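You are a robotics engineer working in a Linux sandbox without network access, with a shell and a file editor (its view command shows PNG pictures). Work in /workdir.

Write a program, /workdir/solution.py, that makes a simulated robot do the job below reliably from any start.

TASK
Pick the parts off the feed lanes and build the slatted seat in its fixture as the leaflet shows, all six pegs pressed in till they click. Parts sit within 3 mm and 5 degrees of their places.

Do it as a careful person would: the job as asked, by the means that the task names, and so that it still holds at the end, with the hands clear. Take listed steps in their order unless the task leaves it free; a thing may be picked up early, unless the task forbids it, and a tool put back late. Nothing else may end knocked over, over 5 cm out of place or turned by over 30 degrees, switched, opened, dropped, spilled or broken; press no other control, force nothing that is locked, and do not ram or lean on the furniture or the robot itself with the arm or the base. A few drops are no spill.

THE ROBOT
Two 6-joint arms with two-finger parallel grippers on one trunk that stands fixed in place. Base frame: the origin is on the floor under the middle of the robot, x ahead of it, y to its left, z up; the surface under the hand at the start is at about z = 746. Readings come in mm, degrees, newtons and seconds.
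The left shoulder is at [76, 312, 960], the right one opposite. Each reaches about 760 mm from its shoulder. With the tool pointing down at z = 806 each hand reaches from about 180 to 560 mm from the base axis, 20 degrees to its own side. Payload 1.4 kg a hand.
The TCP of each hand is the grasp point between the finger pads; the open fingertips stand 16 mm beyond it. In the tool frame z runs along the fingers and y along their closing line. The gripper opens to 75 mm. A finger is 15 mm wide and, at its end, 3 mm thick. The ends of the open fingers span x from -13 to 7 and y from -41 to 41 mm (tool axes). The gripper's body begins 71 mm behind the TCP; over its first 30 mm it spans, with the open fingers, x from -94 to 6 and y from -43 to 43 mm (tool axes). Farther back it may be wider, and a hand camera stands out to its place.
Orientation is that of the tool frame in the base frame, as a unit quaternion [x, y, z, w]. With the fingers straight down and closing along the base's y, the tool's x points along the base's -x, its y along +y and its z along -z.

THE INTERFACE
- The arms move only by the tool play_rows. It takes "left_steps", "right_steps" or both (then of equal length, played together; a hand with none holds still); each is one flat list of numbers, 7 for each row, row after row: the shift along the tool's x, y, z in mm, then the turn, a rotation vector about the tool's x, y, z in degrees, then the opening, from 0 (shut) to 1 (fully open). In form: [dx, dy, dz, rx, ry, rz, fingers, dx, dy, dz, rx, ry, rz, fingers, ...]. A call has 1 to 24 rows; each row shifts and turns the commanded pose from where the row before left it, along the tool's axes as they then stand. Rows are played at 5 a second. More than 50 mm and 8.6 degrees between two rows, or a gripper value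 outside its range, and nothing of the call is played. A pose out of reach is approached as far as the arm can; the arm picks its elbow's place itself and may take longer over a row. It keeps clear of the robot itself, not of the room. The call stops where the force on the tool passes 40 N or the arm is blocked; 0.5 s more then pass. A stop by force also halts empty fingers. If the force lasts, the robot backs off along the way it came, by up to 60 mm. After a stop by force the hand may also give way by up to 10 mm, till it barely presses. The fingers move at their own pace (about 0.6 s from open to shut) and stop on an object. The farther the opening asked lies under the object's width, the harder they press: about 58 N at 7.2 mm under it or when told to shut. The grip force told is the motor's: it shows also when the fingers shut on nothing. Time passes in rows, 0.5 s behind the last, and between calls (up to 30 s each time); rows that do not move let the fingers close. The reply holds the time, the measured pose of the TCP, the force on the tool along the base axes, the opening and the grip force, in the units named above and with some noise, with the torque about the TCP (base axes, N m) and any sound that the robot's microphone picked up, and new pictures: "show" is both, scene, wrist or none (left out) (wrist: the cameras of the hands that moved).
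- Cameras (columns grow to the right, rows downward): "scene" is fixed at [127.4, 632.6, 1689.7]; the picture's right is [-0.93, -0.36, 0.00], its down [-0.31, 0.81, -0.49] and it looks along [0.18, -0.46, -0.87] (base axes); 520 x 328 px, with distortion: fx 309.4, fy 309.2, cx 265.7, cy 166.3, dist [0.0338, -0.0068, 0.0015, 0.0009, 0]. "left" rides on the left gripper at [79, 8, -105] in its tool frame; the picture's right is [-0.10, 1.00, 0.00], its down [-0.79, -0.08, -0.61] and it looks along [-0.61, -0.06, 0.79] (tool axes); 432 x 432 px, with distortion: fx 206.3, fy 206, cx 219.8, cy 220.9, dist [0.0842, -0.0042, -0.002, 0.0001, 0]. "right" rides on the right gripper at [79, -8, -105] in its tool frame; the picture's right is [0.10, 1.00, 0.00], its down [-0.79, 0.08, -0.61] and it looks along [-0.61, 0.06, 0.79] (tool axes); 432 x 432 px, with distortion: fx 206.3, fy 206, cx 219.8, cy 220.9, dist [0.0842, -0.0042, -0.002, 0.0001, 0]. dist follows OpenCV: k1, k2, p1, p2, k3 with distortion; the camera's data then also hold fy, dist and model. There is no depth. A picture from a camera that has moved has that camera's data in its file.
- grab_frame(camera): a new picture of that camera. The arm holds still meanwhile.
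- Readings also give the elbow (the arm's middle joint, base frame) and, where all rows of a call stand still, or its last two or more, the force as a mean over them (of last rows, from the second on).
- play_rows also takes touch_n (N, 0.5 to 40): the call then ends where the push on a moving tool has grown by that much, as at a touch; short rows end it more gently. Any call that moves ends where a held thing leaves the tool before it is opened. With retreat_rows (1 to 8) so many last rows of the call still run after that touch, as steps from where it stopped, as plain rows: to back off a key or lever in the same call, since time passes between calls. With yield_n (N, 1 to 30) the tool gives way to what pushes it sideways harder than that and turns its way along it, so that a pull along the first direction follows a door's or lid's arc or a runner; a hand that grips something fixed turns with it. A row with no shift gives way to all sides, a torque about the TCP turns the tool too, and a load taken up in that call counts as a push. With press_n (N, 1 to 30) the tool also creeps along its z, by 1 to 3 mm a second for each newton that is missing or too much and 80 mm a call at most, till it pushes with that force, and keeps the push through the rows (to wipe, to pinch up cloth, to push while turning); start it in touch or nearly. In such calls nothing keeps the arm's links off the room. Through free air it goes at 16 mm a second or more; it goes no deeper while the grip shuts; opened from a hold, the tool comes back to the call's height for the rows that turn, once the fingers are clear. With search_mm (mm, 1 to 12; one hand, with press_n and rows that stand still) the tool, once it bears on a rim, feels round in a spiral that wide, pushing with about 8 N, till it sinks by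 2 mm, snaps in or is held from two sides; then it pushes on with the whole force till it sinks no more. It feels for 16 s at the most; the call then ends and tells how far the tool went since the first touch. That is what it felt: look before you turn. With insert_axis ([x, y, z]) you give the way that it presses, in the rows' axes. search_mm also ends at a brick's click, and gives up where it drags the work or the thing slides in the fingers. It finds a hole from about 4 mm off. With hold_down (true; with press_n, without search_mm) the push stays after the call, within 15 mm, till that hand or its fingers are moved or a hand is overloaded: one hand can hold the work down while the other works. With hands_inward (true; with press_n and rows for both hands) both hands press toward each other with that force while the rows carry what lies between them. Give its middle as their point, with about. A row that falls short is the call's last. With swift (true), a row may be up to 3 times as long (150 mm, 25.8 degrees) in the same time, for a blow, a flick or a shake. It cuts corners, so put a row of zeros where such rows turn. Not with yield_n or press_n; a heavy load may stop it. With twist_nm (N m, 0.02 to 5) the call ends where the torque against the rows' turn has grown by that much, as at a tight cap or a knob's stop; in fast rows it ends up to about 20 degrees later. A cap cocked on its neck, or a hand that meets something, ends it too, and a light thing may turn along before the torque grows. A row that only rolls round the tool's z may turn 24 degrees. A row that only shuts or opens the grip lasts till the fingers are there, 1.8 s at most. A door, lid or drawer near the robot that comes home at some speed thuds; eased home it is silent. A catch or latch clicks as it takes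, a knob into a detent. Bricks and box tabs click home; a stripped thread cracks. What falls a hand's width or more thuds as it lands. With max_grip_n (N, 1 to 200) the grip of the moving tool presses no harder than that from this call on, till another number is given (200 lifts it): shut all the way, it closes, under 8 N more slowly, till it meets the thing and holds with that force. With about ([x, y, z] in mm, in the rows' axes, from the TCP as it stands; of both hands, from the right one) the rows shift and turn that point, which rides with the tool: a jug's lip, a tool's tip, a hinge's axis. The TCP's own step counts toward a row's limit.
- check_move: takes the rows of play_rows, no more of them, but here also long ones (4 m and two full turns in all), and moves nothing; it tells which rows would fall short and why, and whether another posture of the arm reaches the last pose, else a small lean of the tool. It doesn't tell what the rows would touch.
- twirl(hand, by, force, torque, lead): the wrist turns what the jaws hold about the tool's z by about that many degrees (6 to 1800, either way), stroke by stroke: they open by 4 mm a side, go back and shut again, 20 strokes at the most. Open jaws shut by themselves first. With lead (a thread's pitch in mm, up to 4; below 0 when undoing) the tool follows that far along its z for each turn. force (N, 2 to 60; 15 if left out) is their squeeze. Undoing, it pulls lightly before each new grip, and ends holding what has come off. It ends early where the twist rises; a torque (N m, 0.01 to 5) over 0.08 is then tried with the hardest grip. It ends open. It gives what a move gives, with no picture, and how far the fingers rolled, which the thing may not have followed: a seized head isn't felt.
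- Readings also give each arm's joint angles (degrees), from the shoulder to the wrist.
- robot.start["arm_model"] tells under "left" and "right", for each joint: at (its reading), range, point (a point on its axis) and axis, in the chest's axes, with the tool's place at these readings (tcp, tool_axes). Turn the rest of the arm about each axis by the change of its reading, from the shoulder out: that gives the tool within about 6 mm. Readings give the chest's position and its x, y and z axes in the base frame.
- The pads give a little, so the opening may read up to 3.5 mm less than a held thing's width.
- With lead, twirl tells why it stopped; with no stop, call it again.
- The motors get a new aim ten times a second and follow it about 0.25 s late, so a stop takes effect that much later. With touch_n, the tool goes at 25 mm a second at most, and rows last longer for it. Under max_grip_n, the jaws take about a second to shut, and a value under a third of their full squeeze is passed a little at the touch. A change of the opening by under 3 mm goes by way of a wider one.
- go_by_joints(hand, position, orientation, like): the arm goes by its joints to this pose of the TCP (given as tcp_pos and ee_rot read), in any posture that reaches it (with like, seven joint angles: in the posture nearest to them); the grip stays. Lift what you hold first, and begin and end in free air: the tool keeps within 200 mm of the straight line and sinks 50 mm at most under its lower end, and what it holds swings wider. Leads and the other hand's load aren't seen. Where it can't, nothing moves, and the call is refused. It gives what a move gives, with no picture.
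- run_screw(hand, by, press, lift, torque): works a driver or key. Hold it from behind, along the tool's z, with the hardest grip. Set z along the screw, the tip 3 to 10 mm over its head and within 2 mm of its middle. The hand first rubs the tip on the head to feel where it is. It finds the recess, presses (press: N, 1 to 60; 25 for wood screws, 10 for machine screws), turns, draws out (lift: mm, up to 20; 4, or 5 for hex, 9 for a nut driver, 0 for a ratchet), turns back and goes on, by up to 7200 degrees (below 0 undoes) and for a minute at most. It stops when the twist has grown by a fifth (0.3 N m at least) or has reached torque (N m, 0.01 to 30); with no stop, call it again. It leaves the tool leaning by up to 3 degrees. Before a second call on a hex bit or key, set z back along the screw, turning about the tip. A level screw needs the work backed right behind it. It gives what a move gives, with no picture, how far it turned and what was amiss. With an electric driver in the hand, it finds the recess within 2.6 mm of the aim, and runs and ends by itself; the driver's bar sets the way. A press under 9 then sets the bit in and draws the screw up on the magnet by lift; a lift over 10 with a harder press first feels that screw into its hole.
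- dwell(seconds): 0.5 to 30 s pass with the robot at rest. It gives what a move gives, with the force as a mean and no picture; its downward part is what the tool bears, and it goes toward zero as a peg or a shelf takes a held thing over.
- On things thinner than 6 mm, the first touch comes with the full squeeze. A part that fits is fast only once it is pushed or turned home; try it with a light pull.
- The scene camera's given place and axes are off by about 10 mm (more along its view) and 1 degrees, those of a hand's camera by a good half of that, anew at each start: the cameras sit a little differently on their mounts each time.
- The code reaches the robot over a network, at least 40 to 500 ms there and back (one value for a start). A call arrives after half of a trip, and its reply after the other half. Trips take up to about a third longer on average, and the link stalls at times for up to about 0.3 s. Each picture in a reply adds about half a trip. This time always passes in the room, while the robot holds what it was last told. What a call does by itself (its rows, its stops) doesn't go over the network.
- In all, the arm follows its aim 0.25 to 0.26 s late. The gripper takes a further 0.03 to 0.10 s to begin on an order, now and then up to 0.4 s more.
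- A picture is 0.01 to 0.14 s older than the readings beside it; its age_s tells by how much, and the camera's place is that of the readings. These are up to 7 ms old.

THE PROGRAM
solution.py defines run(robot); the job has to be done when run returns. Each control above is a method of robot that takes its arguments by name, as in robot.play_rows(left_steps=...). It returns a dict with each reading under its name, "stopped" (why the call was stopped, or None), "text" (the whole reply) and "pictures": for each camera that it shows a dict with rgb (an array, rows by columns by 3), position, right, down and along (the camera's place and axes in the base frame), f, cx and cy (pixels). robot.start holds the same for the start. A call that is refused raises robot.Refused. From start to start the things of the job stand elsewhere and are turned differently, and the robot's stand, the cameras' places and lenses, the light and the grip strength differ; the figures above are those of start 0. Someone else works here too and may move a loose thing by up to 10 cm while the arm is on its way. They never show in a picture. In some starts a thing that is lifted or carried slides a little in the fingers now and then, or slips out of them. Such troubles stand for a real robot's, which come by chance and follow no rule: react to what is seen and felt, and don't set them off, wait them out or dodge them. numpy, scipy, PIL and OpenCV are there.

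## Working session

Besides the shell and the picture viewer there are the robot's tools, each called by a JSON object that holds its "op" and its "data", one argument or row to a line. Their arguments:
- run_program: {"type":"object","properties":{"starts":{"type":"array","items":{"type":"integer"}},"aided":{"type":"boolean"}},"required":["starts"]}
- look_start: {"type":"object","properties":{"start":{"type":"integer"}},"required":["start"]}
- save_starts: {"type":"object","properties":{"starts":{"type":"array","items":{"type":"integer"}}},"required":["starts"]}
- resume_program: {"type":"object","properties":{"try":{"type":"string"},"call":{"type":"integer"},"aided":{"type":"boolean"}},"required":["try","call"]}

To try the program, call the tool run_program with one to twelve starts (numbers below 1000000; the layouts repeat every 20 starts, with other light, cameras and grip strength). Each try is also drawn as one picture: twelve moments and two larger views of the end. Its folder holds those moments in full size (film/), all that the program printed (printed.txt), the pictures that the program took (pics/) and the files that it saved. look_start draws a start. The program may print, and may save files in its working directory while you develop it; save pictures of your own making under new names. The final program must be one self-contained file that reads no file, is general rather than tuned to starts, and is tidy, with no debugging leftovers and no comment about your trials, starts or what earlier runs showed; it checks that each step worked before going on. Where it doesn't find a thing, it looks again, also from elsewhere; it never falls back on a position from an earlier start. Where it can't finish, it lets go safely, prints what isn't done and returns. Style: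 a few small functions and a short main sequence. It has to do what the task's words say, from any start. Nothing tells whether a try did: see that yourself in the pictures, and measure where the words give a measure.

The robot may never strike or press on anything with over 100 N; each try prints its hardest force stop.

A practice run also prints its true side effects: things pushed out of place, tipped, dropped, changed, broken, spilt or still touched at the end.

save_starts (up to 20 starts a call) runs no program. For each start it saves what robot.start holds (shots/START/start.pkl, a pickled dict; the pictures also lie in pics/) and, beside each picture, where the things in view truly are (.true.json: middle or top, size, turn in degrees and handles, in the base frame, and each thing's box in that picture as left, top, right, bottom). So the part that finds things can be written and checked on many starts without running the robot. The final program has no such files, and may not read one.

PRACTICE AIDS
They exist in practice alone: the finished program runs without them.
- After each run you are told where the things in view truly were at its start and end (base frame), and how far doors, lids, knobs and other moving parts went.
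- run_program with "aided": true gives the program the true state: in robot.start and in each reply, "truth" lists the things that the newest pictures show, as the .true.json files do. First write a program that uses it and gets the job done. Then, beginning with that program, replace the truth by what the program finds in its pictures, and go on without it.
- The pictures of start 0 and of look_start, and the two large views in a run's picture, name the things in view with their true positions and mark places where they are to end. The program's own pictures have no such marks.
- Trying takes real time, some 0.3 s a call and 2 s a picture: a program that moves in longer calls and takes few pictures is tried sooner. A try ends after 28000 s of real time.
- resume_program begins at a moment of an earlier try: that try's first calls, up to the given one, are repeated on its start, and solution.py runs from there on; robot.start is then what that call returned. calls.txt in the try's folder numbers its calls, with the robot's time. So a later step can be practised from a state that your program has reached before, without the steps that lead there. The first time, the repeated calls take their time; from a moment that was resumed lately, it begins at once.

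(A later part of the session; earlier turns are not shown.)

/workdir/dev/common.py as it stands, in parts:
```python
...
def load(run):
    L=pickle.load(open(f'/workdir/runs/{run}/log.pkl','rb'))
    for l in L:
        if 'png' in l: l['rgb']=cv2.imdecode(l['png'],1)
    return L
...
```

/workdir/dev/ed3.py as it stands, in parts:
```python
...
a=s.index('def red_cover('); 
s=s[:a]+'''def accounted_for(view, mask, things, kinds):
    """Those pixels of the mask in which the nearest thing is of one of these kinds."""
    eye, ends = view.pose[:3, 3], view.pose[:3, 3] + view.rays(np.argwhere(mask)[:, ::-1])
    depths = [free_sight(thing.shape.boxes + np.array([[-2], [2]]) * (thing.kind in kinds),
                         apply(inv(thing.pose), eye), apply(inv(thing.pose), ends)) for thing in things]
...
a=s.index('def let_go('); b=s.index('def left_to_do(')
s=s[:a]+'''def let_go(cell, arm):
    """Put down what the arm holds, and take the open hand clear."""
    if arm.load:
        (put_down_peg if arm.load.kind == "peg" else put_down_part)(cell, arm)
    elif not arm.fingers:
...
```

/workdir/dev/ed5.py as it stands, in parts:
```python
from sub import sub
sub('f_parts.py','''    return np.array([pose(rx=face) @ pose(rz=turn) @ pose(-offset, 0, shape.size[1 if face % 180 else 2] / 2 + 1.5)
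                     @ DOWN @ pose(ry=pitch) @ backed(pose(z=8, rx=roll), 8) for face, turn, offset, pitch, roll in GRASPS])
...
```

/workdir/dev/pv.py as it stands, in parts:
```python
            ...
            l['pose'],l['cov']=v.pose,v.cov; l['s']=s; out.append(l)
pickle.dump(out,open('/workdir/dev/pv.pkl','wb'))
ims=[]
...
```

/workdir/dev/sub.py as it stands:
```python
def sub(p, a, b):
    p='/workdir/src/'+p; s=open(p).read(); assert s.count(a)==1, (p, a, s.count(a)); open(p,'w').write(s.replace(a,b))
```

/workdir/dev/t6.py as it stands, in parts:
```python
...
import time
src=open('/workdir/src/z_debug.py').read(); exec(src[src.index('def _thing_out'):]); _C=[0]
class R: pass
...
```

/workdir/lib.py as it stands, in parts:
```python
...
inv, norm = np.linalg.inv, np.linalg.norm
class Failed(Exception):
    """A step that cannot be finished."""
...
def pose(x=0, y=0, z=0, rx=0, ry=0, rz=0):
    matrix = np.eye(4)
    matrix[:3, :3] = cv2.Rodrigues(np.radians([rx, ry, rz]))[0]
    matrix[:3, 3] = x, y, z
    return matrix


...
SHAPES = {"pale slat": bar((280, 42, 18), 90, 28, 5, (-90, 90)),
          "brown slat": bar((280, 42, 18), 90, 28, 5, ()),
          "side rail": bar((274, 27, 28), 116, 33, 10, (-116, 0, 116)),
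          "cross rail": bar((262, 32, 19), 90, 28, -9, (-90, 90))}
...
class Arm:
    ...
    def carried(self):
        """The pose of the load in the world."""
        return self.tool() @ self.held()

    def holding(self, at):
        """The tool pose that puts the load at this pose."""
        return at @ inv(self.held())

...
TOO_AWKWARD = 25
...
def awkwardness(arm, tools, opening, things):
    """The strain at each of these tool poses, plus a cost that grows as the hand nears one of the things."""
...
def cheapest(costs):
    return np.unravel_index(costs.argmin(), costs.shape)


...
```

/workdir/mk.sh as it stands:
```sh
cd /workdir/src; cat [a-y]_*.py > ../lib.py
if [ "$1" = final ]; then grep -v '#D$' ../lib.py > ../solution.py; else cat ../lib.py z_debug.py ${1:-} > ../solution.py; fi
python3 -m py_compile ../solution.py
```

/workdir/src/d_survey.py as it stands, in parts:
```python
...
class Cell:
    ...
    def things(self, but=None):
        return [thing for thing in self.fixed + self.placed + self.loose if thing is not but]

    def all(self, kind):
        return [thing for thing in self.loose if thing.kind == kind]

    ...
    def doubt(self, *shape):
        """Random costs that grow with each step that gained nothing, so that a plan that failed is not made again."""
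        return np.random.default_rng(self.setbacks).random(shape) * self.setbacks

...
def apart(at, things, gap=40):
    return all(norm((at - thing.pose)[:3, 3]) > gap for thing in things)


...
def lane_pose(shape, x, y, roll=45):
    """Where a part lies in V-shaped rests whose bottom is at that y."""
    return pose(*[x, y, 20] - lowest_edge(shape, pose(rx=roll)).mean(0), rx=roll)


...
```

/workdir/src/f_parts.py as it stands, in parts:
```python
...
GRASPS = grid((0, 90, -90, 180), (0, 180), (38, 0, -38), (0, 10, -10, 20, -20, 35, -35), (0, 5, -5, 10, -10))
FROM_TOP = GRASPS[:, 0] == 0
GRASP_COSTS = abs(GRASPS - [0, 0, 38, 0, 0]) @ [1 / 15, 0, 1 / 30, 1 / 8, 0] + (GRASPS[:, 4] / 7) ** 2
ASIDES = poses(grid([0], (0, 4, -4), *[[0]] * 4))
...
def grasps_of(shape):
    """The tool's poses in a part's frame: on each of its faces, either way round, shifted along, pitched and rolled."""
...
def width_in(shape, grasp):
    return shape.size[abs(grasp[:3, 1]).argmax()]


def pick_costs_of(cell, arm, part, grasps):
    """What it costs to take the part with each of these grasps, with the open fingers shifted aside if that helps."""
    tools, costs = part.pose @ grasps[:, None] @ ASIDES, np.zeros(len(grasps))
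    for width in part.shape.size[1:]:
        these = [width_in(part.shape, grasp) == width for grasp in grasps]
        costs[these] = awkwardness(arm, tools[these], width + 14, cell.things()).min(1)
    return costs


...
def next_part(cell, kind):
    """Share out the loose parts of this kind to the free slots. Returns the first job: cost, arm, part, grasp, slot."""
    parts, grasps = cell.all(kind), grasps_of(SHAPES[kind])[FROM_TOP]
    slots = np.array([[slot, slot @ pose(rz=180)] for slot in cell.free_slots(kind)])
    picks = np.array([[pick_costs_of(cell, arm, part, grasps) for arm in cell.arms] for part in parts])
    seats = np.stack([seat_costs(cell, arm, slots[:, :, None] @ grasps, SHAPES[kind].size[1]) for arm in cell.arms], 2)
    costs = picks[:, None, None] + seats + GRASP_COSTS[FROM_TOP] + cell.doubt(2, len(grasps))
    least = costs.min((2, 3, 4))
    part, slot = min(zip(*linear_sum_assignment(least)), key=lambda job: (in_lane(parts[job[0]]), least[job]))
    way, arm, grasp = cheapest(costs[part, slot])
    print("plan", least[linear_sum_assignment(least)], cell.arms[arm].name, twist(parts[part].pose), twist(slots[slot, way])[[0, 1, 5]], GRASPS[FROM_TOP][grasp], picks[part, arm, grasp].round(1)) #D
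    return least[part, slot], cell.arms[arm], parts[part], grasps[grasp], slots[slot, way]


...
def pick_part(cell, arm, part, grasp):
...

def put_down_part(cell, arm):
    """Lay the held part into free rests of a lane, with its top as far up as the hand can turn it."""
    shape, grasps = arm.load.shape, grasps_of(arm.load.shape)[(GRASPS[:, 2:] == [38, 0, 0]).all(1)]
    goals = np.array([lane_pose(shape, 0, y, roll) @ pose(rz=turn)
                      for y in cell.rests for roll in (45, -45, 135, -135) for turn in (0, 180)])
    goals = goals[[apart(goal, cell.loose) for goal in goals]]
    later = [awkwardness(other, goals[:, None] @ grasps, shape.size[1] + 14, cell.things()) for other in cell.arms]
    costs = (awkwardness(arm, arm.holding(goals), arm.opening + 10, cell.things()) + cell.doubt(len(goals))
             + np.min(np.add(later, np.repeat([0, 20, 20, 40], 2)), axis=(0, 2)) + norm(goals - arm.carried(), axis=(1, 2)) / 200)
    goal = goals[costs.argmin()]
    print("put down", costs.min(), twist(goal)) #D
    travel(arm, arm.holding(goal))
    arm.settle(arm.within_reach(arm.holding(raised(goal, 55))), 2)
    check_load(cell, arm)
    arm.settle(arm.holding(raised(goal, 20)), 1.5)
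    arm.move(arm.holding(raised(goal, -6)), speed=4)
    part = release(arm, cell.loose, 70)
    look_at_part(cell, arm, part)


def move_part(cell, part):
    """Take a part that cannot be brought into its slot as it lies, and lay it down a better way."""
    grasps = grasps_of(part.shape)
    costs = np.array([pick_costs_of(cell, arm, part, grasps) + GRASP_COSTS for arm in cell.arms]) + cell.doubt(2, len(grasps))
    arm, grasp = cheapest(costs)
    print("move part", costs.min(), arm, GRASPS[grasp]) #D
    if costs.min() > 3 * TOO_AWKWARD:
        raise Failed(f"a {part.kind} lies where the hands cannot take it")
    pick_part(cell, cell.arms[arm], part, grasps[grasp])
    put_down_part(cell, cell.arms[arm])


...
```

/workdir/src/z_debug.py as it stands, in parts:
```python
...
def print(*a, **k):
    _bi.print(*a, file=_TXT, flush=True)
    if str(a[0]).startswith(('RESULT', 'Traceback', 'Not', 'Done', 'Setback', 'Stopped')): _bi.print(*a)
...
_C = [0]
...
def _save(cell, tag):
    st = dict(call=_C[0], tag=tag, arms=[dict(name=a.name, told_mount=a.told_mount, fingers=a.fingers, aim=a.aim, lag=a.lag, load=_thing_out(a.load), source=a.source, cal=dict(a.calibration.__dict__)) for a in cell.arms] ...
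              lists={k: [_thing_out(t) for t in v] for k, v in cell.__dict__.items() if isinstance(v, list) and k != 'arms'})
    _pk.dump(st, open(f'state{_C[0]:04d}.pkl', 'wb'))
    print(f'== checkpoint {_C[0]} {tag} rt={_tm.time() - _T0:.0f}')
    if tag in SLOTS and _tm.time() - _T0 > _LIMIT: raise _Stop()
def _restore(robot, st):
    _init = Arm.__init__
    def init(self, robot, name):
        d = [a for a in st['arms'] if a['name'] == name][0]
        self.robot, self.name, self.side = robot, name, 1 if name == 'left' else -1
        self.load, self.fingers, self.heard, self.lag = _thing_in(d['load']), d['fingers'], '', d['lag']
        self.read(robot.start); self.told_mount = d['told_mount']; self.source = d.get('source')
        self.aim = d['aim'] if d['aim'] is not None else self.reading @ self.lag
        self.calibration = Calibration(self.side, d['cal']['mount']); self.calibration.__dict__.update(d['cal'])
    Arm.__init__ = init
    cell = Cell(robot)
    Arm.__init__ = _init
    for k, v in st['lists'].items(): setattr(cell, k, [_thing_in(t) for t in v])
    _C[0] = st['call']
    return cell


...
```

View /workdir/start0/pics/000_scene.png

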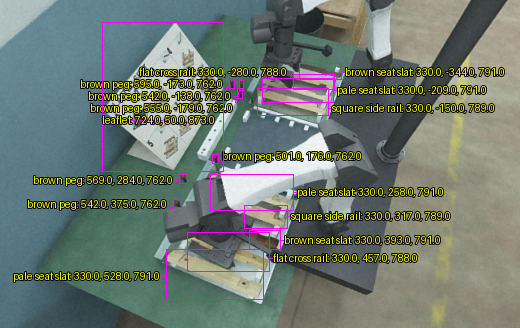

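```bash
cd /workdir; cat > /tmp/e1.py <<'EOF'
import sys; sys.path.insert(0,'/workdir/dev')
from sub import sub
sub('f_parts.py','''def pick_costs_of(cell, arm, part, grasps):
    """What it costs to take the part with each of these grasps, with the open fingers shifted aside if that helps."""
    tools, costs = part.pose @ grasps[:, None] @ ASIDES, np.zeros(len(grasps))
    for width in part.shape.size[1:]:
        these = [width_in(part.shape, grasp) == width for grasp in grasps]
        costs[these] = awkwardness(arm, tools[these], width + 14, cell.things()).min(1)
    return costs
''','''def grasp_costs(arm, shape, places, these, things, asides=ASIDES):
    """What it costs to have the open hand on a part, for each of its places and each of these grasps."""
    grasps = grasps_of(shape)[these]
    tools, costs = places[:, None, None] @ grasps[:, None] @ asides, np.zeros((len(places), len(grasps)))
    for width in shape.size[1:]:
        alike = [width_in(shape, grasp) == width for grasp in grasps]
        costs[:, alike] = awkwardness(arm, tools[:, alike], width + 14, things).min(2)
    return costs
''')
sub('f_parts.py','''    picks = np.array([[pick_costs_of(cell, arm, part, grasps) for arm in cell.arms] for part in parts])
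''','''    places = np.array([part.pose for part in parts])
    picks = np.stack([grasp_costs(arm, SHAPES[kind], places, FROM_TOP, cell.things()) for arm in cell.arms], 1)
''')
sub('f_parts.py','''def put_down_part(cell, arm):
    """Lay the held part into free rests of a lane, with its top as far up as the hand can turn it."""
    shape, grasps = arm.load.shape, grasps_of(arm.load.shape)[(GRASPS[:, 2:] == [38, 0, 0]).all(1)]
    goals = np.array([lane_pose(shape, 0, y, roll) @ pose(rz=turn)
                      for y in cell.rests for roll in (45, -45, 135, -135) for turn in (0, 180)])
    goals = goals[[apart(goal, cell.loose) for goal in goals]]
    later = [awkwardness(other, goals[:, None] @ grasps, shape.size[1] + 14, cell.things()) for other in cell.arms]
    costs = (awkwardness(arm, arm.holding(goals), arm.opening + 10, cell.things()) + cell.doubt(len(goals))
             + np.min(np.add(later, np.repeat([0, 20, 20, 40], 2)), axis=(0, 2)) + norm(goals - arm.carried(), axis=(1, 2)) / 200)
    goal = goals[costs.argmin()]
''','''def free_rests(cell, shape, things):
    """The poses that a part can have in the lanes' free rests, each with a cost for the turning that is then left."""
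    goals = np.array([lane_pose(shape, 0, y, roll) @ pose(rz=turn)
                      for y in cell.rests for roll in (45, -45, 135, -135) for turn in (0, 180)])
    goals, plain = goals[[apart(goal, things) for goal in goals]], (GRASPS[:, 2:4] == [38, 0]).all(1)
    later = [grasp_costs(arm, shape, goals, plain, things) + 8 * GRASP_COSTS[plain] for arm in cell.arms]
    return goals, np.min(later, axis=(0, 2))


def put_down_part(cell, arm):
    """Lay the held part into free rests of a lane, with its top as far up as the hand can turn it."""
    goals, costs = free_rests(cell, arm.load.shape, cell.things())
    costs += awkwardness(arm, arm.holding(goals), arm.opening + 10, cell.things()) + cell.doubt(len(goals))
    goal = goals[np.argmin(costs + norm(goals - arm.carried(), axis=(1, 2)) / 200)]
''')
sub('f_parts.py','''    grasps = grasps_of(part.shape)
    costs = np.array([pick_costs_of(cell, arm, part, grasps) + GRASP_COSTS for arm in cell.arms]) + cell.doubt(2, len(grasps))
    arm, grasp = cheapest(costs)
    print("move part", costs.min(), arm, GRASPS[grasp]) #D
    if costs.min() > 3 * TOO_AWKWARD:
        raise Failed(f"a {part.kind} lies where the hands cannot take it")
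    pick_part(cell, cell.arms[arm], part, grasps[grasp])
    put_down_part(cell, cell.arms[arm])
''','''    (goals, later), plans = free_rests(cell, part.shape, cell.things(part)), []
    for arm in cell.arms:
        picks = grasp_costs(arm, part.shape, part.pose[None], slice(None), cell.things())[0]
        these = np.flatnonzero(picks < 3 * TOO_AWKWARD)
        puts = grasp_costs(arm, part.shape, goals, these, cell.things(part), ASIDES[:1])
        costs = (picks + GRASP_COSTS + cell.doubt(len(GRASPS)))[these] + (puts + later[:, None]).min(0)
        plans += [(cost, arm, grasp) for cost, grasp, put in zip(costs, these, puts.min(0)) if put < 3 * TOO_AWKWARD]
    if not plans:
        raise Failed(f"a {part.kind} lies where the hands cannot take it")
    cost, arm, grasp = min(plans, key=lambda plan: plan[0])
    print("move part", cost, arm.name, GRASPS[grasp]) #D
    pick_part(cell, arm, part, grasps_of(part.shape)[grasp])
    put_down_part(cell, arm)
''')
sub('z_debug.py',', source=a.source','')
sub('z_debug.py',"if isinstance(v, list) and k != 'arms'})","if isinstance(v, list) and k not in ('arms', 'rests')}, rests=cell.rests)")
sub('z_debug.py',"; self.source = d.get('source')","")
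sub('z_debug.py',"    _C[0] = st['call']\n","    cell.rests = st.get('rests', [])\n    _C[0] = st['call']\n")
EOF
python3 /tmp/e1.py; sh mk.sh x_t30.txt; cat dev/t6.py; cd dev; (timeout 500 python3 plan3.py 48 0 > /tmp/p48.txt 2>&1 &); timeout 500 python3 plan3.py 47 1; cat /tmp/p48.txt
```

```text
from common import *
import time
src=open('/workdir/src/z_debug.py').read(); exec(src[src.index('def _thing_out'):]); _C=[0]
class R: pass
def restored(run,call):
    r=R(); r.start=pickle.load(open('/workdir/shots/0/start.pkl','rb'))
    return _restore(r,pickle.load(open(f'/workdir/runs/{run}/state{call:04d}.pkl','rb')))
if __name__=='__main__':
  for run,call in (('027_start28',66),('027_start33',44)):
    cell=restored(run,call); peg=in_the_way(cell)[0]
    for step in range(3):
        t=time.time(); costs=np.array([pick_costs(cell,a,peg) for a in cell.arms]); arm,turn,grip=cheapest(costs); a=cell.arms[arm]
        tool=peg.pose@TURNS[turn]@GRIP_POSES[grip]
        print(run,'pick',costs.min().round(1),a.name,turn*10,GRIPS[grip],'room',room(apply(tool,hand_points(a,32)),cell.things(peg)).min().round(1),'z',tool[:3,2],'head-only',costs[...,~ON_SHAFT].min().round(1),round(time.time()-t,1))
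        cell.loose.remove(peg); a.load=Thing('peg',PEG,inv(tool@a.mount)@peg.pose,RIGID,True)
        spots,c=resting_places(cell); goals=spots[:,None]@TURNS; c2=c[:,None]+awkwardness(a,holding(a,goals),32,cell.things()); i=cheapest(c2)
        print('  put',len(spots),c[i[0]].round(1),c2.min().round(1),goals[i][:3,3],goals[i][:3,2],round(time.time()-t,1))
        peg=Thing('peg',PEG,goals[i],RIGID); cell.loose.append(peg); a.load=None
4 brown slat c=[  90.1 -213.5   79.5] yaw=161.5 pitch=0.0 tilt=180 | 1 ['move part 18.557', 'put down 1.96287'] 3s
2 pale slat c=[-15.3 196.6  75. ] yaw=147.3 pitch=0.0 tilt=90 | 1 ['move part 25.404', 'put down 18.7612'] 2s
5 side rail c=[-94.5 152.1  32.5] yaw=13.7 pitch=0.0 tilt=180 | 2 ['move part 63.909', 'put down 48.7339', 'move part 8.3186', 'put down 0.39569'] 7s
7 cross rail c=[  57.7 -118.1   57.5] yaw=163.3 pitch=0.0 tilt=90 | 1 ['move part 6.7807', 'put down 0.11875'] 5s
8 cross rail c=[ -19.4 -177.9   51. ] yaw=94.4 pitch=0.0 tilt=0 | 0 [] 1s
0 pale slat c=[-43.9  -8.9  21.5] yaw=173.1 pitch=0.0 tilt=90 | 1 ['move part 31.541', 'put down 20.4859'] 3s
6 side rail c=[45.  24.7 55. ] yaw=99.7 pitch=0.0 tilt=90 | 0 [] 1s
6 side rail c=[94.   9.6 55.5] yaw=41.7 pitch=0.0 tilt=0 | 0 [] 0s
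3 brown slat c=[55.3 67.8 27.5] yaw=150.2 pitch=0.0 tilt=180 | 2 ['move part 66.910', 'put down 53.4456', 'move part 29.072', 'put down 18.4445'] 8s
3 brown slat c=[  5.7 -24.4  27.5] yaw=22.4 pitch=0.0 tilt=0 | 0 [] 1s
4 brown slat c=[70.5 55.8 27.5] yaw=93.6 pitch=0.0 tilt=180 | 2 ['move part 67.391', 'put down 53.8943', 'move part 29.755', 'put down 18.5034'] 7s
3 brown slat c=[ 1.9  6.5 39.5] yaw=91.1 pitch=0.0 tilt=90 | 1 ['move part 9.2078', 'put down 0.24595'] 5s
7 cross rail c=[ -46.  -275.4   80. ] yaw=5.9 pitch=0.0 tilt=180 | 1 ['move part 9.6525', 'put down 0.11994'] 5s
1 pale slat c=[82.6 64.  39.5] yaw=82.6 pitch=0.0 tilt=90 | 1 ['move part 10.795', 'put down 0.46373'] 3s
5 side rail c=[ 87.  189.5  84.5] yaw=1.0 pitch=0.0 tilt=180 | 1 ['move part 6.7643', 'put down 0.12058'] 6s
3 brown slat c=[-93.3 137.8  80.5] yaw=63.2 pitch=0.0 tilt=90 | 1 ['move part 9.1312', 'put down 0.26065'] 6s
0 pale slat c=[   8.3 -120.2   73. ] yaw=152.2 pitch=0.0 tilt=90 | 1 ['move part 30.529', 'put down 20.2394'] 4s
3 brown slat c=[-75.1 102.4  27.5] yaw=53.0 pitch=0.0 tilt=0 | 0 [] 1s
2 pale slat c=[-23.3 298.3  79.5] yaw=173.1 pitch=0.0 tilt=180 | 2 ['move part 28.240', 'put down 17.9252', 'move part 6.1195', 'put down 0.17555'] 6s
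3 brown slat c=[ 30.1 113.1  27.5] yaw=140.0 pitch=0.0 tilt=180 | 2 ['move part 64.150', 'put down 48.5345', 'move part 11.619', 'put down 4.40185'] 9s
7 cross rail c=[44.3 15.2 51. ] yaw=111.7 pitch=0.0 tilt=0 | 0 [] 1s
3 brown slat c=[ 77.9 260.4  91.5] yaw=128.8 pitch=0.0 tilt=90 | 1 ['move part 9.2966', 'put down 0.46237'] 5s
```

{"op": "run_program", "data": {
  "starts": [102,103,104,105,110,116,117,101,107,112,114,119],
  "aided": true
}}

```text
start 102: the program ran to its end; ended at 1089 s after 553 calls; force stops 1, the hardest at 40 N; side effects: none; picture: runs/030_start102/film.png
truly, at the start (base frame, mm): pale seat slat middle [330.0, 528.0, 791.0], turned 0.0 degrees; brown seat slat middle [330.0, 393.0, 791.0], turned 0.0 degrees; pale seat slat middle [330.0, -209.0, 791.0], turned 0.0 degrees; brown seat slat middle [330.0, -344.0, 791.0], turned 0.0 degrees; pale seat slat middle [330.0, 258.0, 791.0], turned 0.0 degrees; square side rail middle [330.0, 317.0, 789.0], turned 0.0 degrees; square side rail middle [330.0, -150.0, 789.0], turned 0.0 degrees; flat cross rail middle [330.0, 457.0, 788.0], turned 0.0 degrees; flat cross rail middle [330.0, -280.0, 788.0], turned 0.0 degrees; brown peg middle [548.0, 291.0, 762.0], turned 142.0 degrees; brown peg middle [650.0, 336.0, 762.0], turned 101.0 degrees; brown peg middle [568.0, -124.0, 762.0], turned -171.0 degrees; brown peg middle [500.0, 14.0, 762.0], turned -154.0 degrees; brown peg middle [539.0, 231.0, 762.0], turned 46.0 degrees
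truly, at the end (base frame, mm): pale seat slat middle [214.0, 50.0, 759.0], turned -90.0 degrees; brown seat slat middle [272.0, 50.0, 759.0], turned -90.0 degrees; pale seat slat middle [330.0, 50.0, 759.0], turned 90.0 degrees; brown seat slat middle [388.0, 50.0, 759.0], turned 90.0 degrees; pale seat slat middle [446.0, 50.0, 759.0], turned -90.0 degrees; square side rail middle [330.0, 140.0, 777.0], turned 0.0 degrees; square side rail middle [330.0, -40.0, 777.0], turned 0.0 degrees; flat cross rail middle [446.0, 50.0, 781.0], turned -90.0 degrees; flat cross rail middle [214.0, 50.0, 781.0], turned 90.0 degrees; brown peg middle [330.0, 140.0, 780.0], turned 23.0 degrees; brown peg middle [650.0, 336.0, 762.0], turned 101.0 degrees; brown peg middle [568.0, -124.0, 762.0], turned -171.0 degrees; brown peg middle [500.0, 14.0, 762.0], turned -154.0 degrees; brown peg middle [214.0, -40.0, 780.0], turned 105.0 degrees; brown peg middle [539.0, 231.0, 762.0], turned 46.0 degrees
Setback: the pale slat slipped out of the fingers.
Setback: the side rail slipped out of the fingers.
RESULT time limit

start 103: the program ran to its end; ended at 963 s after 586 calls; force stops 1, the hardest at 40 N; side effects: none; picture: runs/030_start103/film.png
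truly, at the start (base frame, mm): pale seat slat middle [330.0, 528.0, 791.0], turned 0.0 degrees; brown seat slat middle [330.0, 393.0, 791.0], turned 0.0 degrees; pale seat slat middle [330.0, -209.0, 791.0], turned 0.0 degrees; brown seat slat middle [330.0, -344.0, 791.0], turned 0.0 degrees; pale seat slat middle [330.0, 258.0, 791.0], turned 0.0 degrees; square side rail middle [330.0, 317.0, 789.0], turned 0.0 degrees; square side rail middle [330.0, -150.0, 789.0], turned 0.0 degrees; flat cross rail middle [330.0, 457.0, 788.0], turned 0.0 degrees; flat cross rail middle [330.0, -280.0, 788.0], turned 0.0 degrees; brown peg middle [499.0, 185.0, 762.0], turned 14.0 degrees; brown peg middle [566.0, 227.0, 762.0], turned 108.0 degrees; brown peg middle [571.0, 270.0, 762.0], turned -169.0 degrees; brown peg middle [600.0, -28.0, 762.0], turned 146.0 degrees; brown peg middle [491.0, 97.0, 762.0], turned 177.0 degrees; brown peg middle [597.0, 40.0, 762.0], turned -22.0 degrees
truly, at the end (base frame, mm): pale seat slat middle [330.0, 50.0, 759.0], turned -90.0 degrees; brown seat slat middle [388.0, 50.0, 759.0], turned -90.0 degrees; pale seat slat middle [446.0, 50.0, 759.0], turned 90.0 degrees; brown seat slat middle [272.0, 50.0, 759.0], turned 90.0 degrees; pale seat slat middle [214.0, 50.0, 759.0], turned 90.0 degrees; square side rail middle [330.0, 139.0, 777.0], turned 0.0 degrees; square side rail middle [330.0, -41.0, 777.0], turned 0.0 degrees; flat cross rail middle [446.0, 49.0, 781.0], turned -90.0 degrees; flat cross rail middle [214.0, 50.0, 781.0], turned 90.0 degrees; brown peg middle [214.0, 139.0, 780.0], turned 124.0 degrees; brown peg middle [330.0, 139.0, 779.0], turned -2.0 degrees; brown peg middle [571.0, 270.0, 762.0], turned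 -169.0 degrees; brown peg middle [600.0, -28.0, 762.0], turned 146.0 degrees; brown peg middle [491.0, 97.0, 762.0], turned 177.0 degrees; brown peg middle [597.0, 40.0, 762.0], turned -22.0 degrees; leaflet middle [724.0, 50.0, 873.0], turned -90.0 degrees
Setback: practice drop of the pale slat.
Setback: practice drop of the cross rail.
RESULT time limit

start 104: the program ran to its end; ended at 822 s after 514 calls; force stops 1, the hardest at 40 N; side effects: none; picture: runs/030_start104/film.png
truly, at the start (base frame, mm): pale seat slat middle [330.0, 528.0, 791.0], turned 0.0 degrees; brown seat slat middle [330.0, 393.0, 791.0], turned 0.0 degrees; pale seat slat middle [330.0, -209.0, 791.0], turned 0.0 degrees; brown seat slat middle [330.0, -344.0, 791.0], turned 0.0 degrees; pale seat slat middle [330.0, 258.0, 791.0], turned 0.0 degrees; square side rail middle [330.0, 317.0, 789.0], turned 0.0 degrees; square side rail middle [330.0, -150.0, 789.0], turned 0.0 degrees; flat cross rail middle [330.0, 457.0, 788.0], turned 0.0 degrees; flat cross rail middle [330.0, -280.0, 788.0], turned 0.0 degrees; brown peg middle [498.0, 108.0, 762.0], turned 108.0 degrees; brown peg middle [608.0, 371.0, 762.0], turned 26.0 degrees; brown peg middle [497.0, -5.0, 762.0], turned 164.0 degrees; brown peg middle [673.0, 198.0, 762.0], turned -70.0 degrees; brown peg middle [497.0, 69.0, 762.0], turned 106.0 degrees
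truly, at the end (base frame, mm): pale seat slat middle [214.0, 50.0, 759.0], turned -90.0 degrees; brown seat slat middle [272.0, 50.0, 759.0], turned -90.0 degrees; pale seat slat middle [446.0, 50.0, 759.0], turned 90.0 degrees; brown seat slat middle [388.0, 50.0, 759.0], turned 90.0 degrees; pale seat slat middle [330.0, 50.0, 759.0], turned 90.0 degrees; square side rail middle [330.0, 140.0, 777.0], turned 0.0 degrees; square side rail middle [330.0, -40.0, 777.0], turned 0.0 degrees; flat cross rail middle [214.0, 51.0, 781.0], turned -90.0 degrees; flat cross rail middle [446.0, 50.0, 781.0], turned 90.0 degrees; brown peg middle [330.0, 140.0, 780.0], turned 148.0 degrees; brown peg middle [608.0, 371.0, 762.0], turned 26.0 degrees; brown peg middle [497.0, -5.0, 762.0], turned 164.0 degrees; leaflet middle [707.0, -45.0, 873.0], turned -89.0 degrees
RESULT time limit

start 105: the program ran to its end; ended at 872 s after 587 calls; force stops 1, the hardest at 40 N; side effects: none; picture: runs/030_start105/film.png
truly, at the start (base frame, mm): pale seat slat middle [330.0, 528.0, 791.0], turned 0.0 degrees; brown seat slat middle [330.0, 393.0, 791.0], turned 0.0 degrees; pale seat slat middle [330.0, -209.0, 791.0], turned 0.0 degrees; brown seat slat middle [330.0, -344.0, 791.0], turned 0.0 degrees; pale seat slat middle [330.0, 258.0, 791.0], turned 0.0 degrees; square side rail middle [330.0, 317.0, 789.0], turned 0.0 degrees; square side rail middle [330.0, -150.0, 789.0], turned 0.0 degrees; flat cross rail middle [330.0, 457.0, 788.0], turned 0.0 degrees; flat cross rail middle [330.0, -280.0, 788.0], turned 0.0 degrees; brown peg middle [575.0, 325.0, 762.0], turned 97.0 degrees; brown peg middle [592.0, 201.0, 762.0], turned -129.0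 degrees; brown peg middle [521.0, 31.0, 762.0], turned -116.0 degrees; brown peg middle [534.0, -118.0, 762.0], turned -107.0 degrees; brown peg middle [548.0, 209.0, 762.0], turned -123.0 degrees
truly, at the end (base frame, mm): pale seat slat middle [330.0, 50.0, 759.0], turned -90.0 degrees; brown seat slat middle [388.0, 50.0, 759.0], turned -90.0 degrees; pale seat slat middle [446.0, 50.0, 759.0], turned 90.0 degrees; brown seat slat middle [272.0, 50.0, 759.0], turned 90.0 degrees; pale seat slat middle [214.0, 50.0, 759.0], turned 90.0 degrees; square side rail middle [330.0, 140.0, 777.0], turned 0.0 degrees; square side rail middle [330.0, -40.0, 777.0], turned 0.0 degrees; flat cross rail middle [446.0, 50.0, 781.0], turned -90.0 degrees; flat cross rail middle [214.0, 51.0, 781.0], turned 90.0 degrees; brown peg middle [330.0, 140.0, 780.0], turned 167.0 degrees; brown peg middle [592.0, 201.0, 762.0], turned -129.0 degrees; brown peg middle [521.0, 31.0, 762.0], turned -116.0 degrees; leaflet middle [724.0, 50.0, 873.0], turned -90.0 degrees
RESULT time limit

start 110: the program ran to its end; ended at 998 s after 495 calls; force stops 0; side effects: none; picture: runs/030_start110/film.png
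truly, at the start (base frame, mm): pale seat slat middle [330.0, 528.0, 791.0], turned 0.0 degrees; brown seat slat middle [330.0, 393.0, 791.0], turned 0.0 degrees; pale seat slat middle [330.0, -209.0, 791.0], turned 0.0 degrees; brown seat slat middle [330.0, -344.0, 791.0], turned 0.0 degrees; pale seat slat middle [330.0, 258.0, 791.0], turned 0.0 degrees; square side rail middle [330.0, 317.0, 789.0], turned 0.0 degrees; square side rail middle [330.0, -150.0, 789.0], turned 0.0 degrees; flat cross rail middle [330.0, 457.0, 788.0], turned 0.0 degrees; flat cross rail middle [330.0, -280.0, 788.0], turned 0.0 degrees; brown peg middle [511.0, 197.0, 762.0], turned 104.0 degrees; brown peg middle [588.0, -124.0, 762.0], turned 176.0 degrees; brown peg middle [551.0, 230.0, 762.0], turned -158.0 degrees; brown peg middle [542.0, -228.0, 762.0], turned 156.0 degrees; brown peg middle [524.0, 90.0, 762.0], turned 78.0 degrees; brown peg middle [496.0, 157.0, 762.0], turned -152.0 degrees
truly, at the end (base frame, mm): pale seat slat middle [214.0, 50.0, 759.0], turned -90.0 degrees; brown seat slat middle [272.0, 50.0, 759.0], turned -90.0 degrees; pale seat slat middle [330.0, 50.0, 759.0], turned 90.0 degrees; brown seat slat middle [388.0, 50.0, 759.0], turned 90.0 degrees; pale seat slat middle [446.0, 50.0, 759.0], turned 90.0 degrees; square side rail middle [330.0, 140.0, 777.0], turned 0.0 degrees; square side rail middle [330.0, -40.0, 777.0], turned 0.0 degrees; flat cross rail middle [446.0, 50.0, 781.0], turned -90.0 degrees; flat cross rail middle [214.0, 50.0, 781.0], turned 90.0 degrees; brown peg middle [511.0, 197.0, 762.0], turned 104.0 degrees; brown peg middle [588.0, -124.0, 762.0], turned 176.0 degrees; brown peg middle [214.0, 140.0, 780.0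], turned -89.0 degrees; brown peg middle [330.0, -40.0, 780.0], turned 117.0 degrees; brown peg middle [524.0, 90.0, 762.0], turned 78.0 degrees; brown peg middle [496.0, 157.0, 762.0], turned -152.0 degrees; leaflet middle [719.0, 68.0, 873.0], turned -91.0 degrees
Setback: a pale slat does not lie in its place.
RESULT time limit

start 116: the program ran to its end; ended at 981 s after 555 calls; force stops 0; side effects: none; picture: runs/030_start116/film.png
truly, at the start (base frame, mm): pale seat slat middle [330.0, 528.0, 791.0], turned 0.0 degrees; brown seat slat middle [330.0, 393.0, 791.0], turned 0.0 degrees; pale seat slat middle [330.0, -209.0, 791.0], turned 0.0 degrees; brown seat slat middle [330.0, -344.0, 791.0], turned 0.0 degrees; pale seat slat middle [330.0, 258.0, 791.0], turned 0.0 degrees; square side rail middle [330.0, 317.0, 789.0], turned 0.0 degrees; square side rail middle [330.0, -150.0, 789.0], turned 0.0 degrees; flat cross rail middle [330.0, 457.0, 788.0], turned 0.0 degrees; flat cross rail middle [330.0, -280.0, 788.0], turned 0.0 degrees; brown peg middle [584.0, 25.0, 762.0], turned -150.0 degrees; brown peg middle [527.0, -9.0, 766.0], turned -86.0 degrees; brown peg middle [603.0, 64.0, 762.0], turned 81.0 degrees; brown peg middle [543.0, 254.0, 762.0], turned 98.0 degrees; brown peg middle [488.0, 45.0, 762.0], turned -11.0 degrees; brown peg middle [536.0, -235.0, 762.0], turned 67.0 degrees
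truly, at the end (base frame, mm): pale seat slat middle [214.0, 50.0, 759.0], turned -90.0 degrees; brown seat slat middle [388.0, 50.0, 759.0], turned -90.0 degrees; pale seat slat middle [446.0, 50.0, 759.0], turned 90.0 degrees; brown seat slat middle [272.0, 50.0, 759.0], turned 90.0 degrees; pale seat slat middle [330.0, 50.0, 759.0], turned 90.0 degrees; square side rail middle [330.0, -31.0, 782.0], turned 0.0 degrees; flat cross rail middle [444.0, 60.0, 787.0], turned -89.0 degrees; flat cross rail middle [212.0, 58.0, 790.0], turned 91.0 degrees; brown peg middle [584.0, 25.0, 762.0], turned -150.0 degrees; brown peg middle [527.0, -9.0, 766.0], turned -86.0 degrees; brown peg middle [603.0, 64.0, 762.0], turned 81.0 degrees; brown peg middle [511.0, 99.0, 762.0], turned -131.0 degrees; leaflet middle [724.0, 50.0, 873.0], turned -90.0 degrees
Setback: a peg does not go into its hole.
RESULT time limit

start 117: the program ran to its end; ended at 914 s after 577 calls; force stops 1, the hardest at 40 N; side effects: none; picture: runs/030_start117/film.png
truly, at the start (base frame, mm): pale seat slat middle [330.0, 528.0, 791.0], turned 0.0 degrees; brown seat slat middle [330.0, 393.0, 791.0], turned 0.0 degrees; pale seat slat middle [330.0, -209.0, 791.0], turned 0.0 degrees; brown seat slat middle [330.0, -344.0, 791.0], turned 0.0 degrees; pale seat slat middle [330.0, 258.0, 791.0], turned 0.0 degrees; square side rail middle [330.0, 317.0, 789.0], turned 0.0 degrees; square side rail middle [330.0, -150.0, 789.0], turned 0.0 degrees; flat cross rail middle [330.0, 457.0, 788.0], turned 0.0 degrees; flat cross rail middle [330.0, -280.0, 788.0], turned 0.0 degrees; brown peg middle [597.0, 280.0, 762.0], turned 145.0 degrees; brown peg middle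 [573.0, 230.0, 762.0], turned 162.0 degrees; brown peg middle [542.0, 348.0, 762.0], turned -57.0 degrees; brown peg middle [556.0, -111.0, 762.0], turned 173.0 degrees; brown peg middle [545.0, -219.0, 762.0], turned -52.0 degrees; brown peg middle [573.0, -37.0, 766.0], turned 50.0 degrees; leaflet middle [724.0, 50.0, 873.0], turned -90.0 degrees
truly, at the end (base frame, mm): pale seat slat middle [214.0, 50.0, 759.0], turned -90.0 degrees; brown seat slat middle [272.0, 50.0, 759.0], turned -90.0 degrees; pale seat slat middle [330.0, 50.0, 759.0], turned 90.0 degrees; brown seat slat middle [388.0, 50.0, 759.0], turned 90.0 degrees; pale seat slat middle [446.0, 50.0, 759.0], turned -90.0 degrees; square side rail middle [330.0, 140.0, 777.0], turned 0.0 degrees; square side rail middle [330.0, -40.0, 777.0], turned 0.0 degrees; flat cross rail middle [446.0, 50.0, 781.0], turned -90.0 degrees; flat cross rail middle [214.0, 50.0, 781.0], turned 90.0 degrees; brown peg middle [597.0, 280.0, 762.0], turned 145.0 degrees; brown peg middle [573.0, 230.0, 762.0], turned 162.0 degrees; brown peg middle [330.0, 140.0, 780.0], turned -107.0 degrees; brown peg middle [556.0, -111.0, 762.0], turned 173.0 degrees; brown peg middle [214.0, -40.0, 780.0], turned 37.0 degrees; brown peg middle [573.0, -37.0, 766.0], turned 50.0 degrees; leaflet middle [724.0, 50.0, 873.0], turned -90.0 degrees
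Setback: a cross rail does not lie in its place.
Setback: a cross rail does not lie in its place.
Setback: a peg is no longer where it was seen.
RESULT time limit

start 101: the program ran to its end; ended at 2211 s after 874 calls; force stops 1, the hardest at 40 N; side effects: none; picture: runs/030_start101/film.png
truly, at the start (base frame, mm): pale seat slat middle [380.0, 528.0, 791.0], turned 0.0 degrees; brown seat slat middle [380.0, 393.0, 791.0], turned 0.0 degrees; pale seat slat middle [380.0, -209.0, 791.0], turned 0.0 degrees; brown seat slat middle [380.0, -344.0, 791.0], turned 0.0 degrees; pale seat slat middle [380.0, 258.0, 791.0], turned 0.0 degrees; square side rail middle [380.0, 317.0, 789.0], turned 0.0 degrees; square side rail middle [380.0, -150.0, 789.0], turned 0.0 degrees; flat cross rail middle [380.0, 457.0, 788.0], turned 0.0 degrees; flat cross rail middle [380.0, -280.0, 788.0], turned 0.0 degrees; brown peg middle [624.0, 262.0, 762.0], turned 38.0 degrees; brown peg middle [592.0, -143.0, 762.0], turned 34.0 degrees; brown peg middle [648.0, 6.0, 762.0], turned -39.0 degrees; brown peg middle [581.0, 251.0, 762.0], turned 68.0 degrees; brown peg middle [547.0, -12.0, 762.0], turned 31.0 degrees; brown peg middle [547.0, 68.0, 762.0], turned -145.0 degrees
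truly, at the end (base frame, mm): pale seat slat middle [346.0, 579.0, 778.0], turned 27.0 degrees; brown seat slat middle [264.0, 50.0, 759.0], turned -90.0 degrees; pale seat slat middle [380.0, 50.0, 759.0], turned 90.0 degrees; brown seat slat middle [438.0, 50.0, 759.0], turned 90.0 degrees; pale seat slat middle [496.0, 50.0, 759.0], turned -90.0 degrees; square side rail middle [380.0, 317.0, 789.0], turned 0.0 degrees; square side rail middle [380.0, -150.0, 789.0], turned 0.0 degrees; flat cross rail middle [380.0, 457.0, 788.0], turned 0.0 degrees; flat cross rail middle [380.0, -280.0, 788.0], turned 0.0 degrees; brown peg middle [624.0, 262.0, 762.0], turned 38.0 degrees; brown peg middle [592.0, -143.0, 762.0], turned 34.0 degrees; brown peg middle [648.0, 6.0, 762.0], turned -39.0 degrees; brown peg middle [581.0, 251.0, 762.0], turned 68.0 degrees; brown peg middle [547.0, -12.0, 762.0], turned 31.0 degrees; brown peg middle [547.0, 68.0, 762.0], turned -145.0 degrees; leaflet middle [774.0, 50.0, 873.0], turned -90.0 degrees
Setback: the pale slat slipped out of the fingers.
Setback: a brown slat is no longer where it was seen.
Setback: no brown slat was found.
Setback: the fingers missed the brown slat.
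Setback: a brown slat is no longer where it was seen.
Setback: the left hand did not get to its place.
Setback: the fingers missed the brown slat.
Setback: the fingers missed the brown slat.
RESULT time limit

start 107: the program ran to its end; ended at 922 s after 618 calls; force stops 0; side effects: none; picture: runs/030_start107/film.png
truly, at the start (base frame, mm): pale seat slat middle [430.0, 528.0, 791.0], turned 0.0 degrees; brown seat slat middle [430.0, 393.0, 791.0], turned 0.0 degrees; pale seat slat middle [430.0, -209.0, 791.0], turned 0.0 degrees; brown seat slat middle [430.0, -344.0, 791.0], turned 0.0 degrees; pale seat slat middle [430.0, 258.0, 791.0], turned 0.0 degrees; square side rail middle [430.0, 317.0, 789.0], turned 0.0 degrees; square side rail middle [430.0, -150.0, 789.0], turned 0.0 degrees; flat cross rail middle [430.0, 457.0, 788.0], turned 0.0 degrees; flat cross rail middle [430.0, -280.0, 788.0], turned 0.0 degrees; brown peg middle [674.0, 339.0, 762.0], turned -74.0 degrees; brown peg middle [698.0, -7.0, 762.0], turned 145.0 degrees; brown peg middle [696.0, 185.0, 762.0], turned -66.0 degrees; brown peg middle [676.0, -191.0, 762.0], turned 57.0 degrees; brown peg middle [644.0, 294.0, 762.0], turned -163.0 degrees; brown peg middle [603.0, -9.0, 762.0], turned -106.0 degrees
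truly, at the end (base frame, mm): pale seat slat middle [546.0, 50.0, 759.0], turned 90.0 degrees; brown seat slat middle [372.0, 50.0, 759.0], turned -90.0 degrees; pale seat slat middle [430.0, 50.0, 759.0], turned 90.0 degrees; brown seat slat middle [488.0, 50.0, 759.0], turned 90.0 degrees; pale seat slat middle [314.0, 50.0, 759.0], turned -90.0 degrees; square side rail middle [430.0, 140.0, 777.0], turned 0.0 degrees; square side rail middle [430.0, -40.0, 777.0], turned 0.0 degrees; flat cross rail middle [546.0, 50.0, 781.0], turned -90.0 degrees; flat cross rail middle [314.0, 50.0, 781.0], turned 90.0 degrees; brown peg middle [674.0, 339.0, 762.0], turned -74.0 degrees; brown peg middle [698.0, -7.0, 762.0], turned 145.0 degrees; brown peg middle [696.0, 185.0, 762.0], turned -66.0 degrees; brown peg middle [676.0, -191.0, 762.0], turned 57.0 degrees; brown peg middle [644.0, 294.0, 762.0], turned -163.0 degrees; brown peg middle [603.0, -9.0, 762.0], turned -106.0 degrees; leaflet middle [823.0, 69.0, 873.0], turned -90.0 degrees
Setback: a side rail does not go into its place.
Setback: a side rail is no longer where it was seen.
RESULT time limit

start 112: the program ran to its end; ended at 961 s after 545 calls; force stops 0; side effects: none; picture: runs/030_start112/film.png
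truly, at the start (base frame, mm): pale seat slat middle [430.0, 528.0, 791.0], turned 0.0 degrees; brown seat slat middle [430.0, 393.0, 791.0], turned 0.0 degrees; pale seat slat middle [430.0, -209.0, 791.0], turned 0.0 degrees; brown seat slat middle [430.0, -344.0, 791.0], turned 0.0 degrees; pale seat slat middle [430.0, 258.0, 791.0], turned 0.0 degrees; square side rail middle [430.0, 317.0, 789.0], turned 0.0 degrees; square side rail middle [430.0, -150.0, 789.0], turned 0.0 degrees; flat cross rail middle [430.0, 457.0, 788.0], turned 0.0 degrees; flat cross rail middle [430.0, -280.0, 788.0], turned 0.0 degrees; brown peg middle [592.0, 36.0, 762.0], turned -11.0 degrees; brown peg middle [666.0, 294.0, 762.0], turned 89.0 degrees; brown peg middle [697.0, -58.0, 762.0], turned -136.0 degrees; brown peg middle [618.0, 88.0, 762.0], turned 94.0 degrees; brown peg middle [588.0, 139.0, 762.0], turned 61.0 degrees; brown peg middle [678.0, -135.0, 762.0], turned 133.0 degrees
truly, at the end (base frame, mm): pale seat slat middle [314.0, 50.0, 759.0], turned -90.0 degrees; brown seat slat middle [488.0, 50.0, 759.0], turned -90.0 degrees; pale seat slat middle [546.0, 50.0, 759.0], turned 90.0 degrees; brown seat slat middle [372.0, 50.0, 759.0], turned 90.0 degrees; pale seat slat middle [430.0, 50.0, 759.0], turned -90.0 degrees; square side rail middle [430.0, 140.0, 777.0], turned 0.0 degrees; square side rail middle [430.0, -40.0, 777.0], turned 0.0 degrees; flat cross rail middle [546.0, 50.0, 781.0], turned -90.0 degrees; flat cross rail middle [313.0, 50.0, 781.0], turned 90.0 degrees; brown peg middle [313.0, -40.0, 780.0], turned -140.0 degrees; brown peg middle [666.0, 294.0, 762.0], turned 89.0 degrees; brown peg middle [697.0, -58.0, 762.0], turned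 -136.0 degrees; brown peg middle [618.0, 88.0, 762.0], turned 94.0 degrees; brown peg middle [593.0, 112.0, 748.0], turned 16.0 degrees; brown peg middle [678.0, -135.0, 762.0], turned 133.0 degrees
Setback: a pale slat does not lie in its place.
Setback: practice drop of the brown slat.
RESULT time limit

start 114: the program ran to its end; ended at 492 s after 198 calls; force stops 0; side effects: none; picture: runs/030_start114/film.png
truly, at the start (base frame, mm): pale seat slat middle [430.0, 528.0, 791.0], turned 0.0 degrees; brown seat slat middle [430.0, 393.0, 791.0], turned 0.0 degrees; pale seat slat middle [430.0, -209.0, 791.0], turned 0.0 degrees; brown seat slat middle [430.0, -344.0, 791.0], turned 0.0 degrees; pale seat slat middle [430.0, 258.0, 791.0], turned 0.0 degrees; square side rail middle [430.0, 317.0, 789.0], turned 0.0 degrees; square side rail middle [430.0, -150.0, 789.0], turned 0.0 degrees; flat cross rail middle [430.0, 457.0, 788.0], turned 0.0 degrees; flat cross rail middle [430.0, -280.0, 788.0], turned 0.0 degrees; brown peg middle [639.0, -235.0, 762.0], turned -81.0 degrees; brown peg middle [675.0, 341.0, 762.0], turned -136.0 degrees; brown peg middle [597.0, -69.0, 762.0], turned -130.0 degrees; brown peg middle [607.0, 91.0, 762.0], turned -171.0 degrees; brown peg middle [593.0, 2.0, 762.0], turned -54.0 degrees
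truly, at the end (base frame, mm): pale seat slat middle [430.0, 528.0, 791.0], turned 0.0 degrees; brown seat slat middle [430.0, 393.0, 791.0], turned 0.0 degrees; pale seat slat middle [320.0, 41.0, 764.0], turned 93.0 degrees; brown seat slat middle [430.0, -344.0, 791.0], turned 0.0 degrees; pale seat slat middle [430.0, 50.0, 759.0], turned -90.0 degrees; square side rail middle [430.0, 317.0, 789.0], turned 0.0 degrees; square side rail middle [430.0, -150.0, 789.0], turned 0.0 degrees; flat cross rail middle [430.0, 457.0, 788.0], turned 0.0 degrees; flat cross rail middle [430.0, -280.0, 788.0], turned 0.0 degrees; brown peg middle [680.0, 182.0, 762.0], turned 148.0 degrees; brown peg middle [675.0, 341.0, 762.0], turned -136.0 degrees; brown peg middle [597.0, -69.0, 762.0], turned -130.0 degrees; brown peg middle [607.0, 91.0, 762.0], turned -171.0 degrees; brown peg middle [593.0, 2.0, 762.0], turned -54.0 degrees
Setback: practice drop of the pale slat.
Setback: a pale slat lies where the hands cannot take it.
Setback: a pale slat lies where the hands cannot take it.
Setback: a pale slat lies where the hands cannot take it.
Setback: a pale slat lies where the hands cannot take it.
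Setback: a pale slat lies where the hands cannot take it.
Setback: a pale slat lies where the hands cannot take it.
Setback: a pale slat lies where the hands cannot take it.
Setback: a pale slat lies where the hands cannot take it.
Not done: place a pale slat, place a pale slat, place a brown slat, place a brown slat, place a side rail, place a side rail, place a cross rail, place a cross rail, place a peg, place a peg, place a peg, place a peg, place a peg, place a peg, click a peg home, click a peg home, click a peg home, click a peg home, click a peg home, click a peg home.

start 119: the program ran to its end; ended at 1245 s after 714 calls; force stops 2, the hardest at 40 N; side effects: none; picture: runs/030_start119/film.png
truly, at the start (base frame, mm): pale seat slat middle [430.0, 528.0, 791.0], turned 0.0 degrees; brown seat slat middle [430.0, 393.0, 791.0], turned 0.0 degrees; pale seat slat middle [430.0, -209.0, 791.0], turned 0.0 degrees; brown seat slat middle [430.0, -344.0, 791.0], turned 0.0 degrees; pale seat slat middle [430.0, 258.0, 791.0], turned 0.0 degrees; square side rail middle [430.0, 317.0, 789.0], turned 0.0 degrees; square side rail middle [430.0, -150.0, 789.0], turned 0.0 degrees; flat cross rail middle [430.0, 457.0, 788.0], turned 0.0 degrees; flat cross rail middle [430.0, -280.0, 788.0], turned 0.0 degrees; brown peg middle [591.0, 63.0, 762.0], turned -146.0 degrees; brown peg middle [624.0, 231.0, 762.0], turned 10.0 degrees; brown peg middle [591.0, 117.0, 762.0], turned -102.0 degrees; brown peg middle [692.0, -105.0, 762.0], turned -51.0 degrees; brown peg middle [658.0, -161.0, 762.0], turned 172.0 degrees
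truly, at the end (base frame, mm): pale seat slat middle [314.0, 50.0, 759.0], turned -90.0 degrees; brown seat slat middle [488.0, 50.0, 759.0], turned -90.0 degrees; pale seat slat middle [430.0, 50.0, 759.0], turned 90.0 degrees; brown seat slat middle [372.0, 50.0, 759.0], turned 90.0 degrees; pale seat slat middle [546.0, 50.0, 759.0], turned -90.0 degrees; square side rail middle [430.0, 140.0, 777.0], turned 0.0 degrees; square side rail middle [430.0, -40.0, 777.0], turned 0.0 degrees; flat cross rail middle [546.0, 50.0, 781.0], turned -90.0 degrees; flat cross rail middle [314.0, 50.0, 781.0], turned 90.0 degrees; brown peg middle [606.0, 62.0, 748.0], turned -147.0 degrees; brown peg middle [605.0, -3.0, 748.0], turned 28.0 degrees; brown peg middle [692.0, -105.0, 762.0], turned -51.0 degrees; leaflet middle [824.0, 50.0, 873.0], turned -90.0 degrees
Setback: a pale slat does not go into its place.
Setback: the left hand did not get to its place.
Setback: practice drop of the brown slat.
Setback: a peg is no longer where it was seen.
Setback: a peg is no longer where it was seen.
RESULT time limit
```

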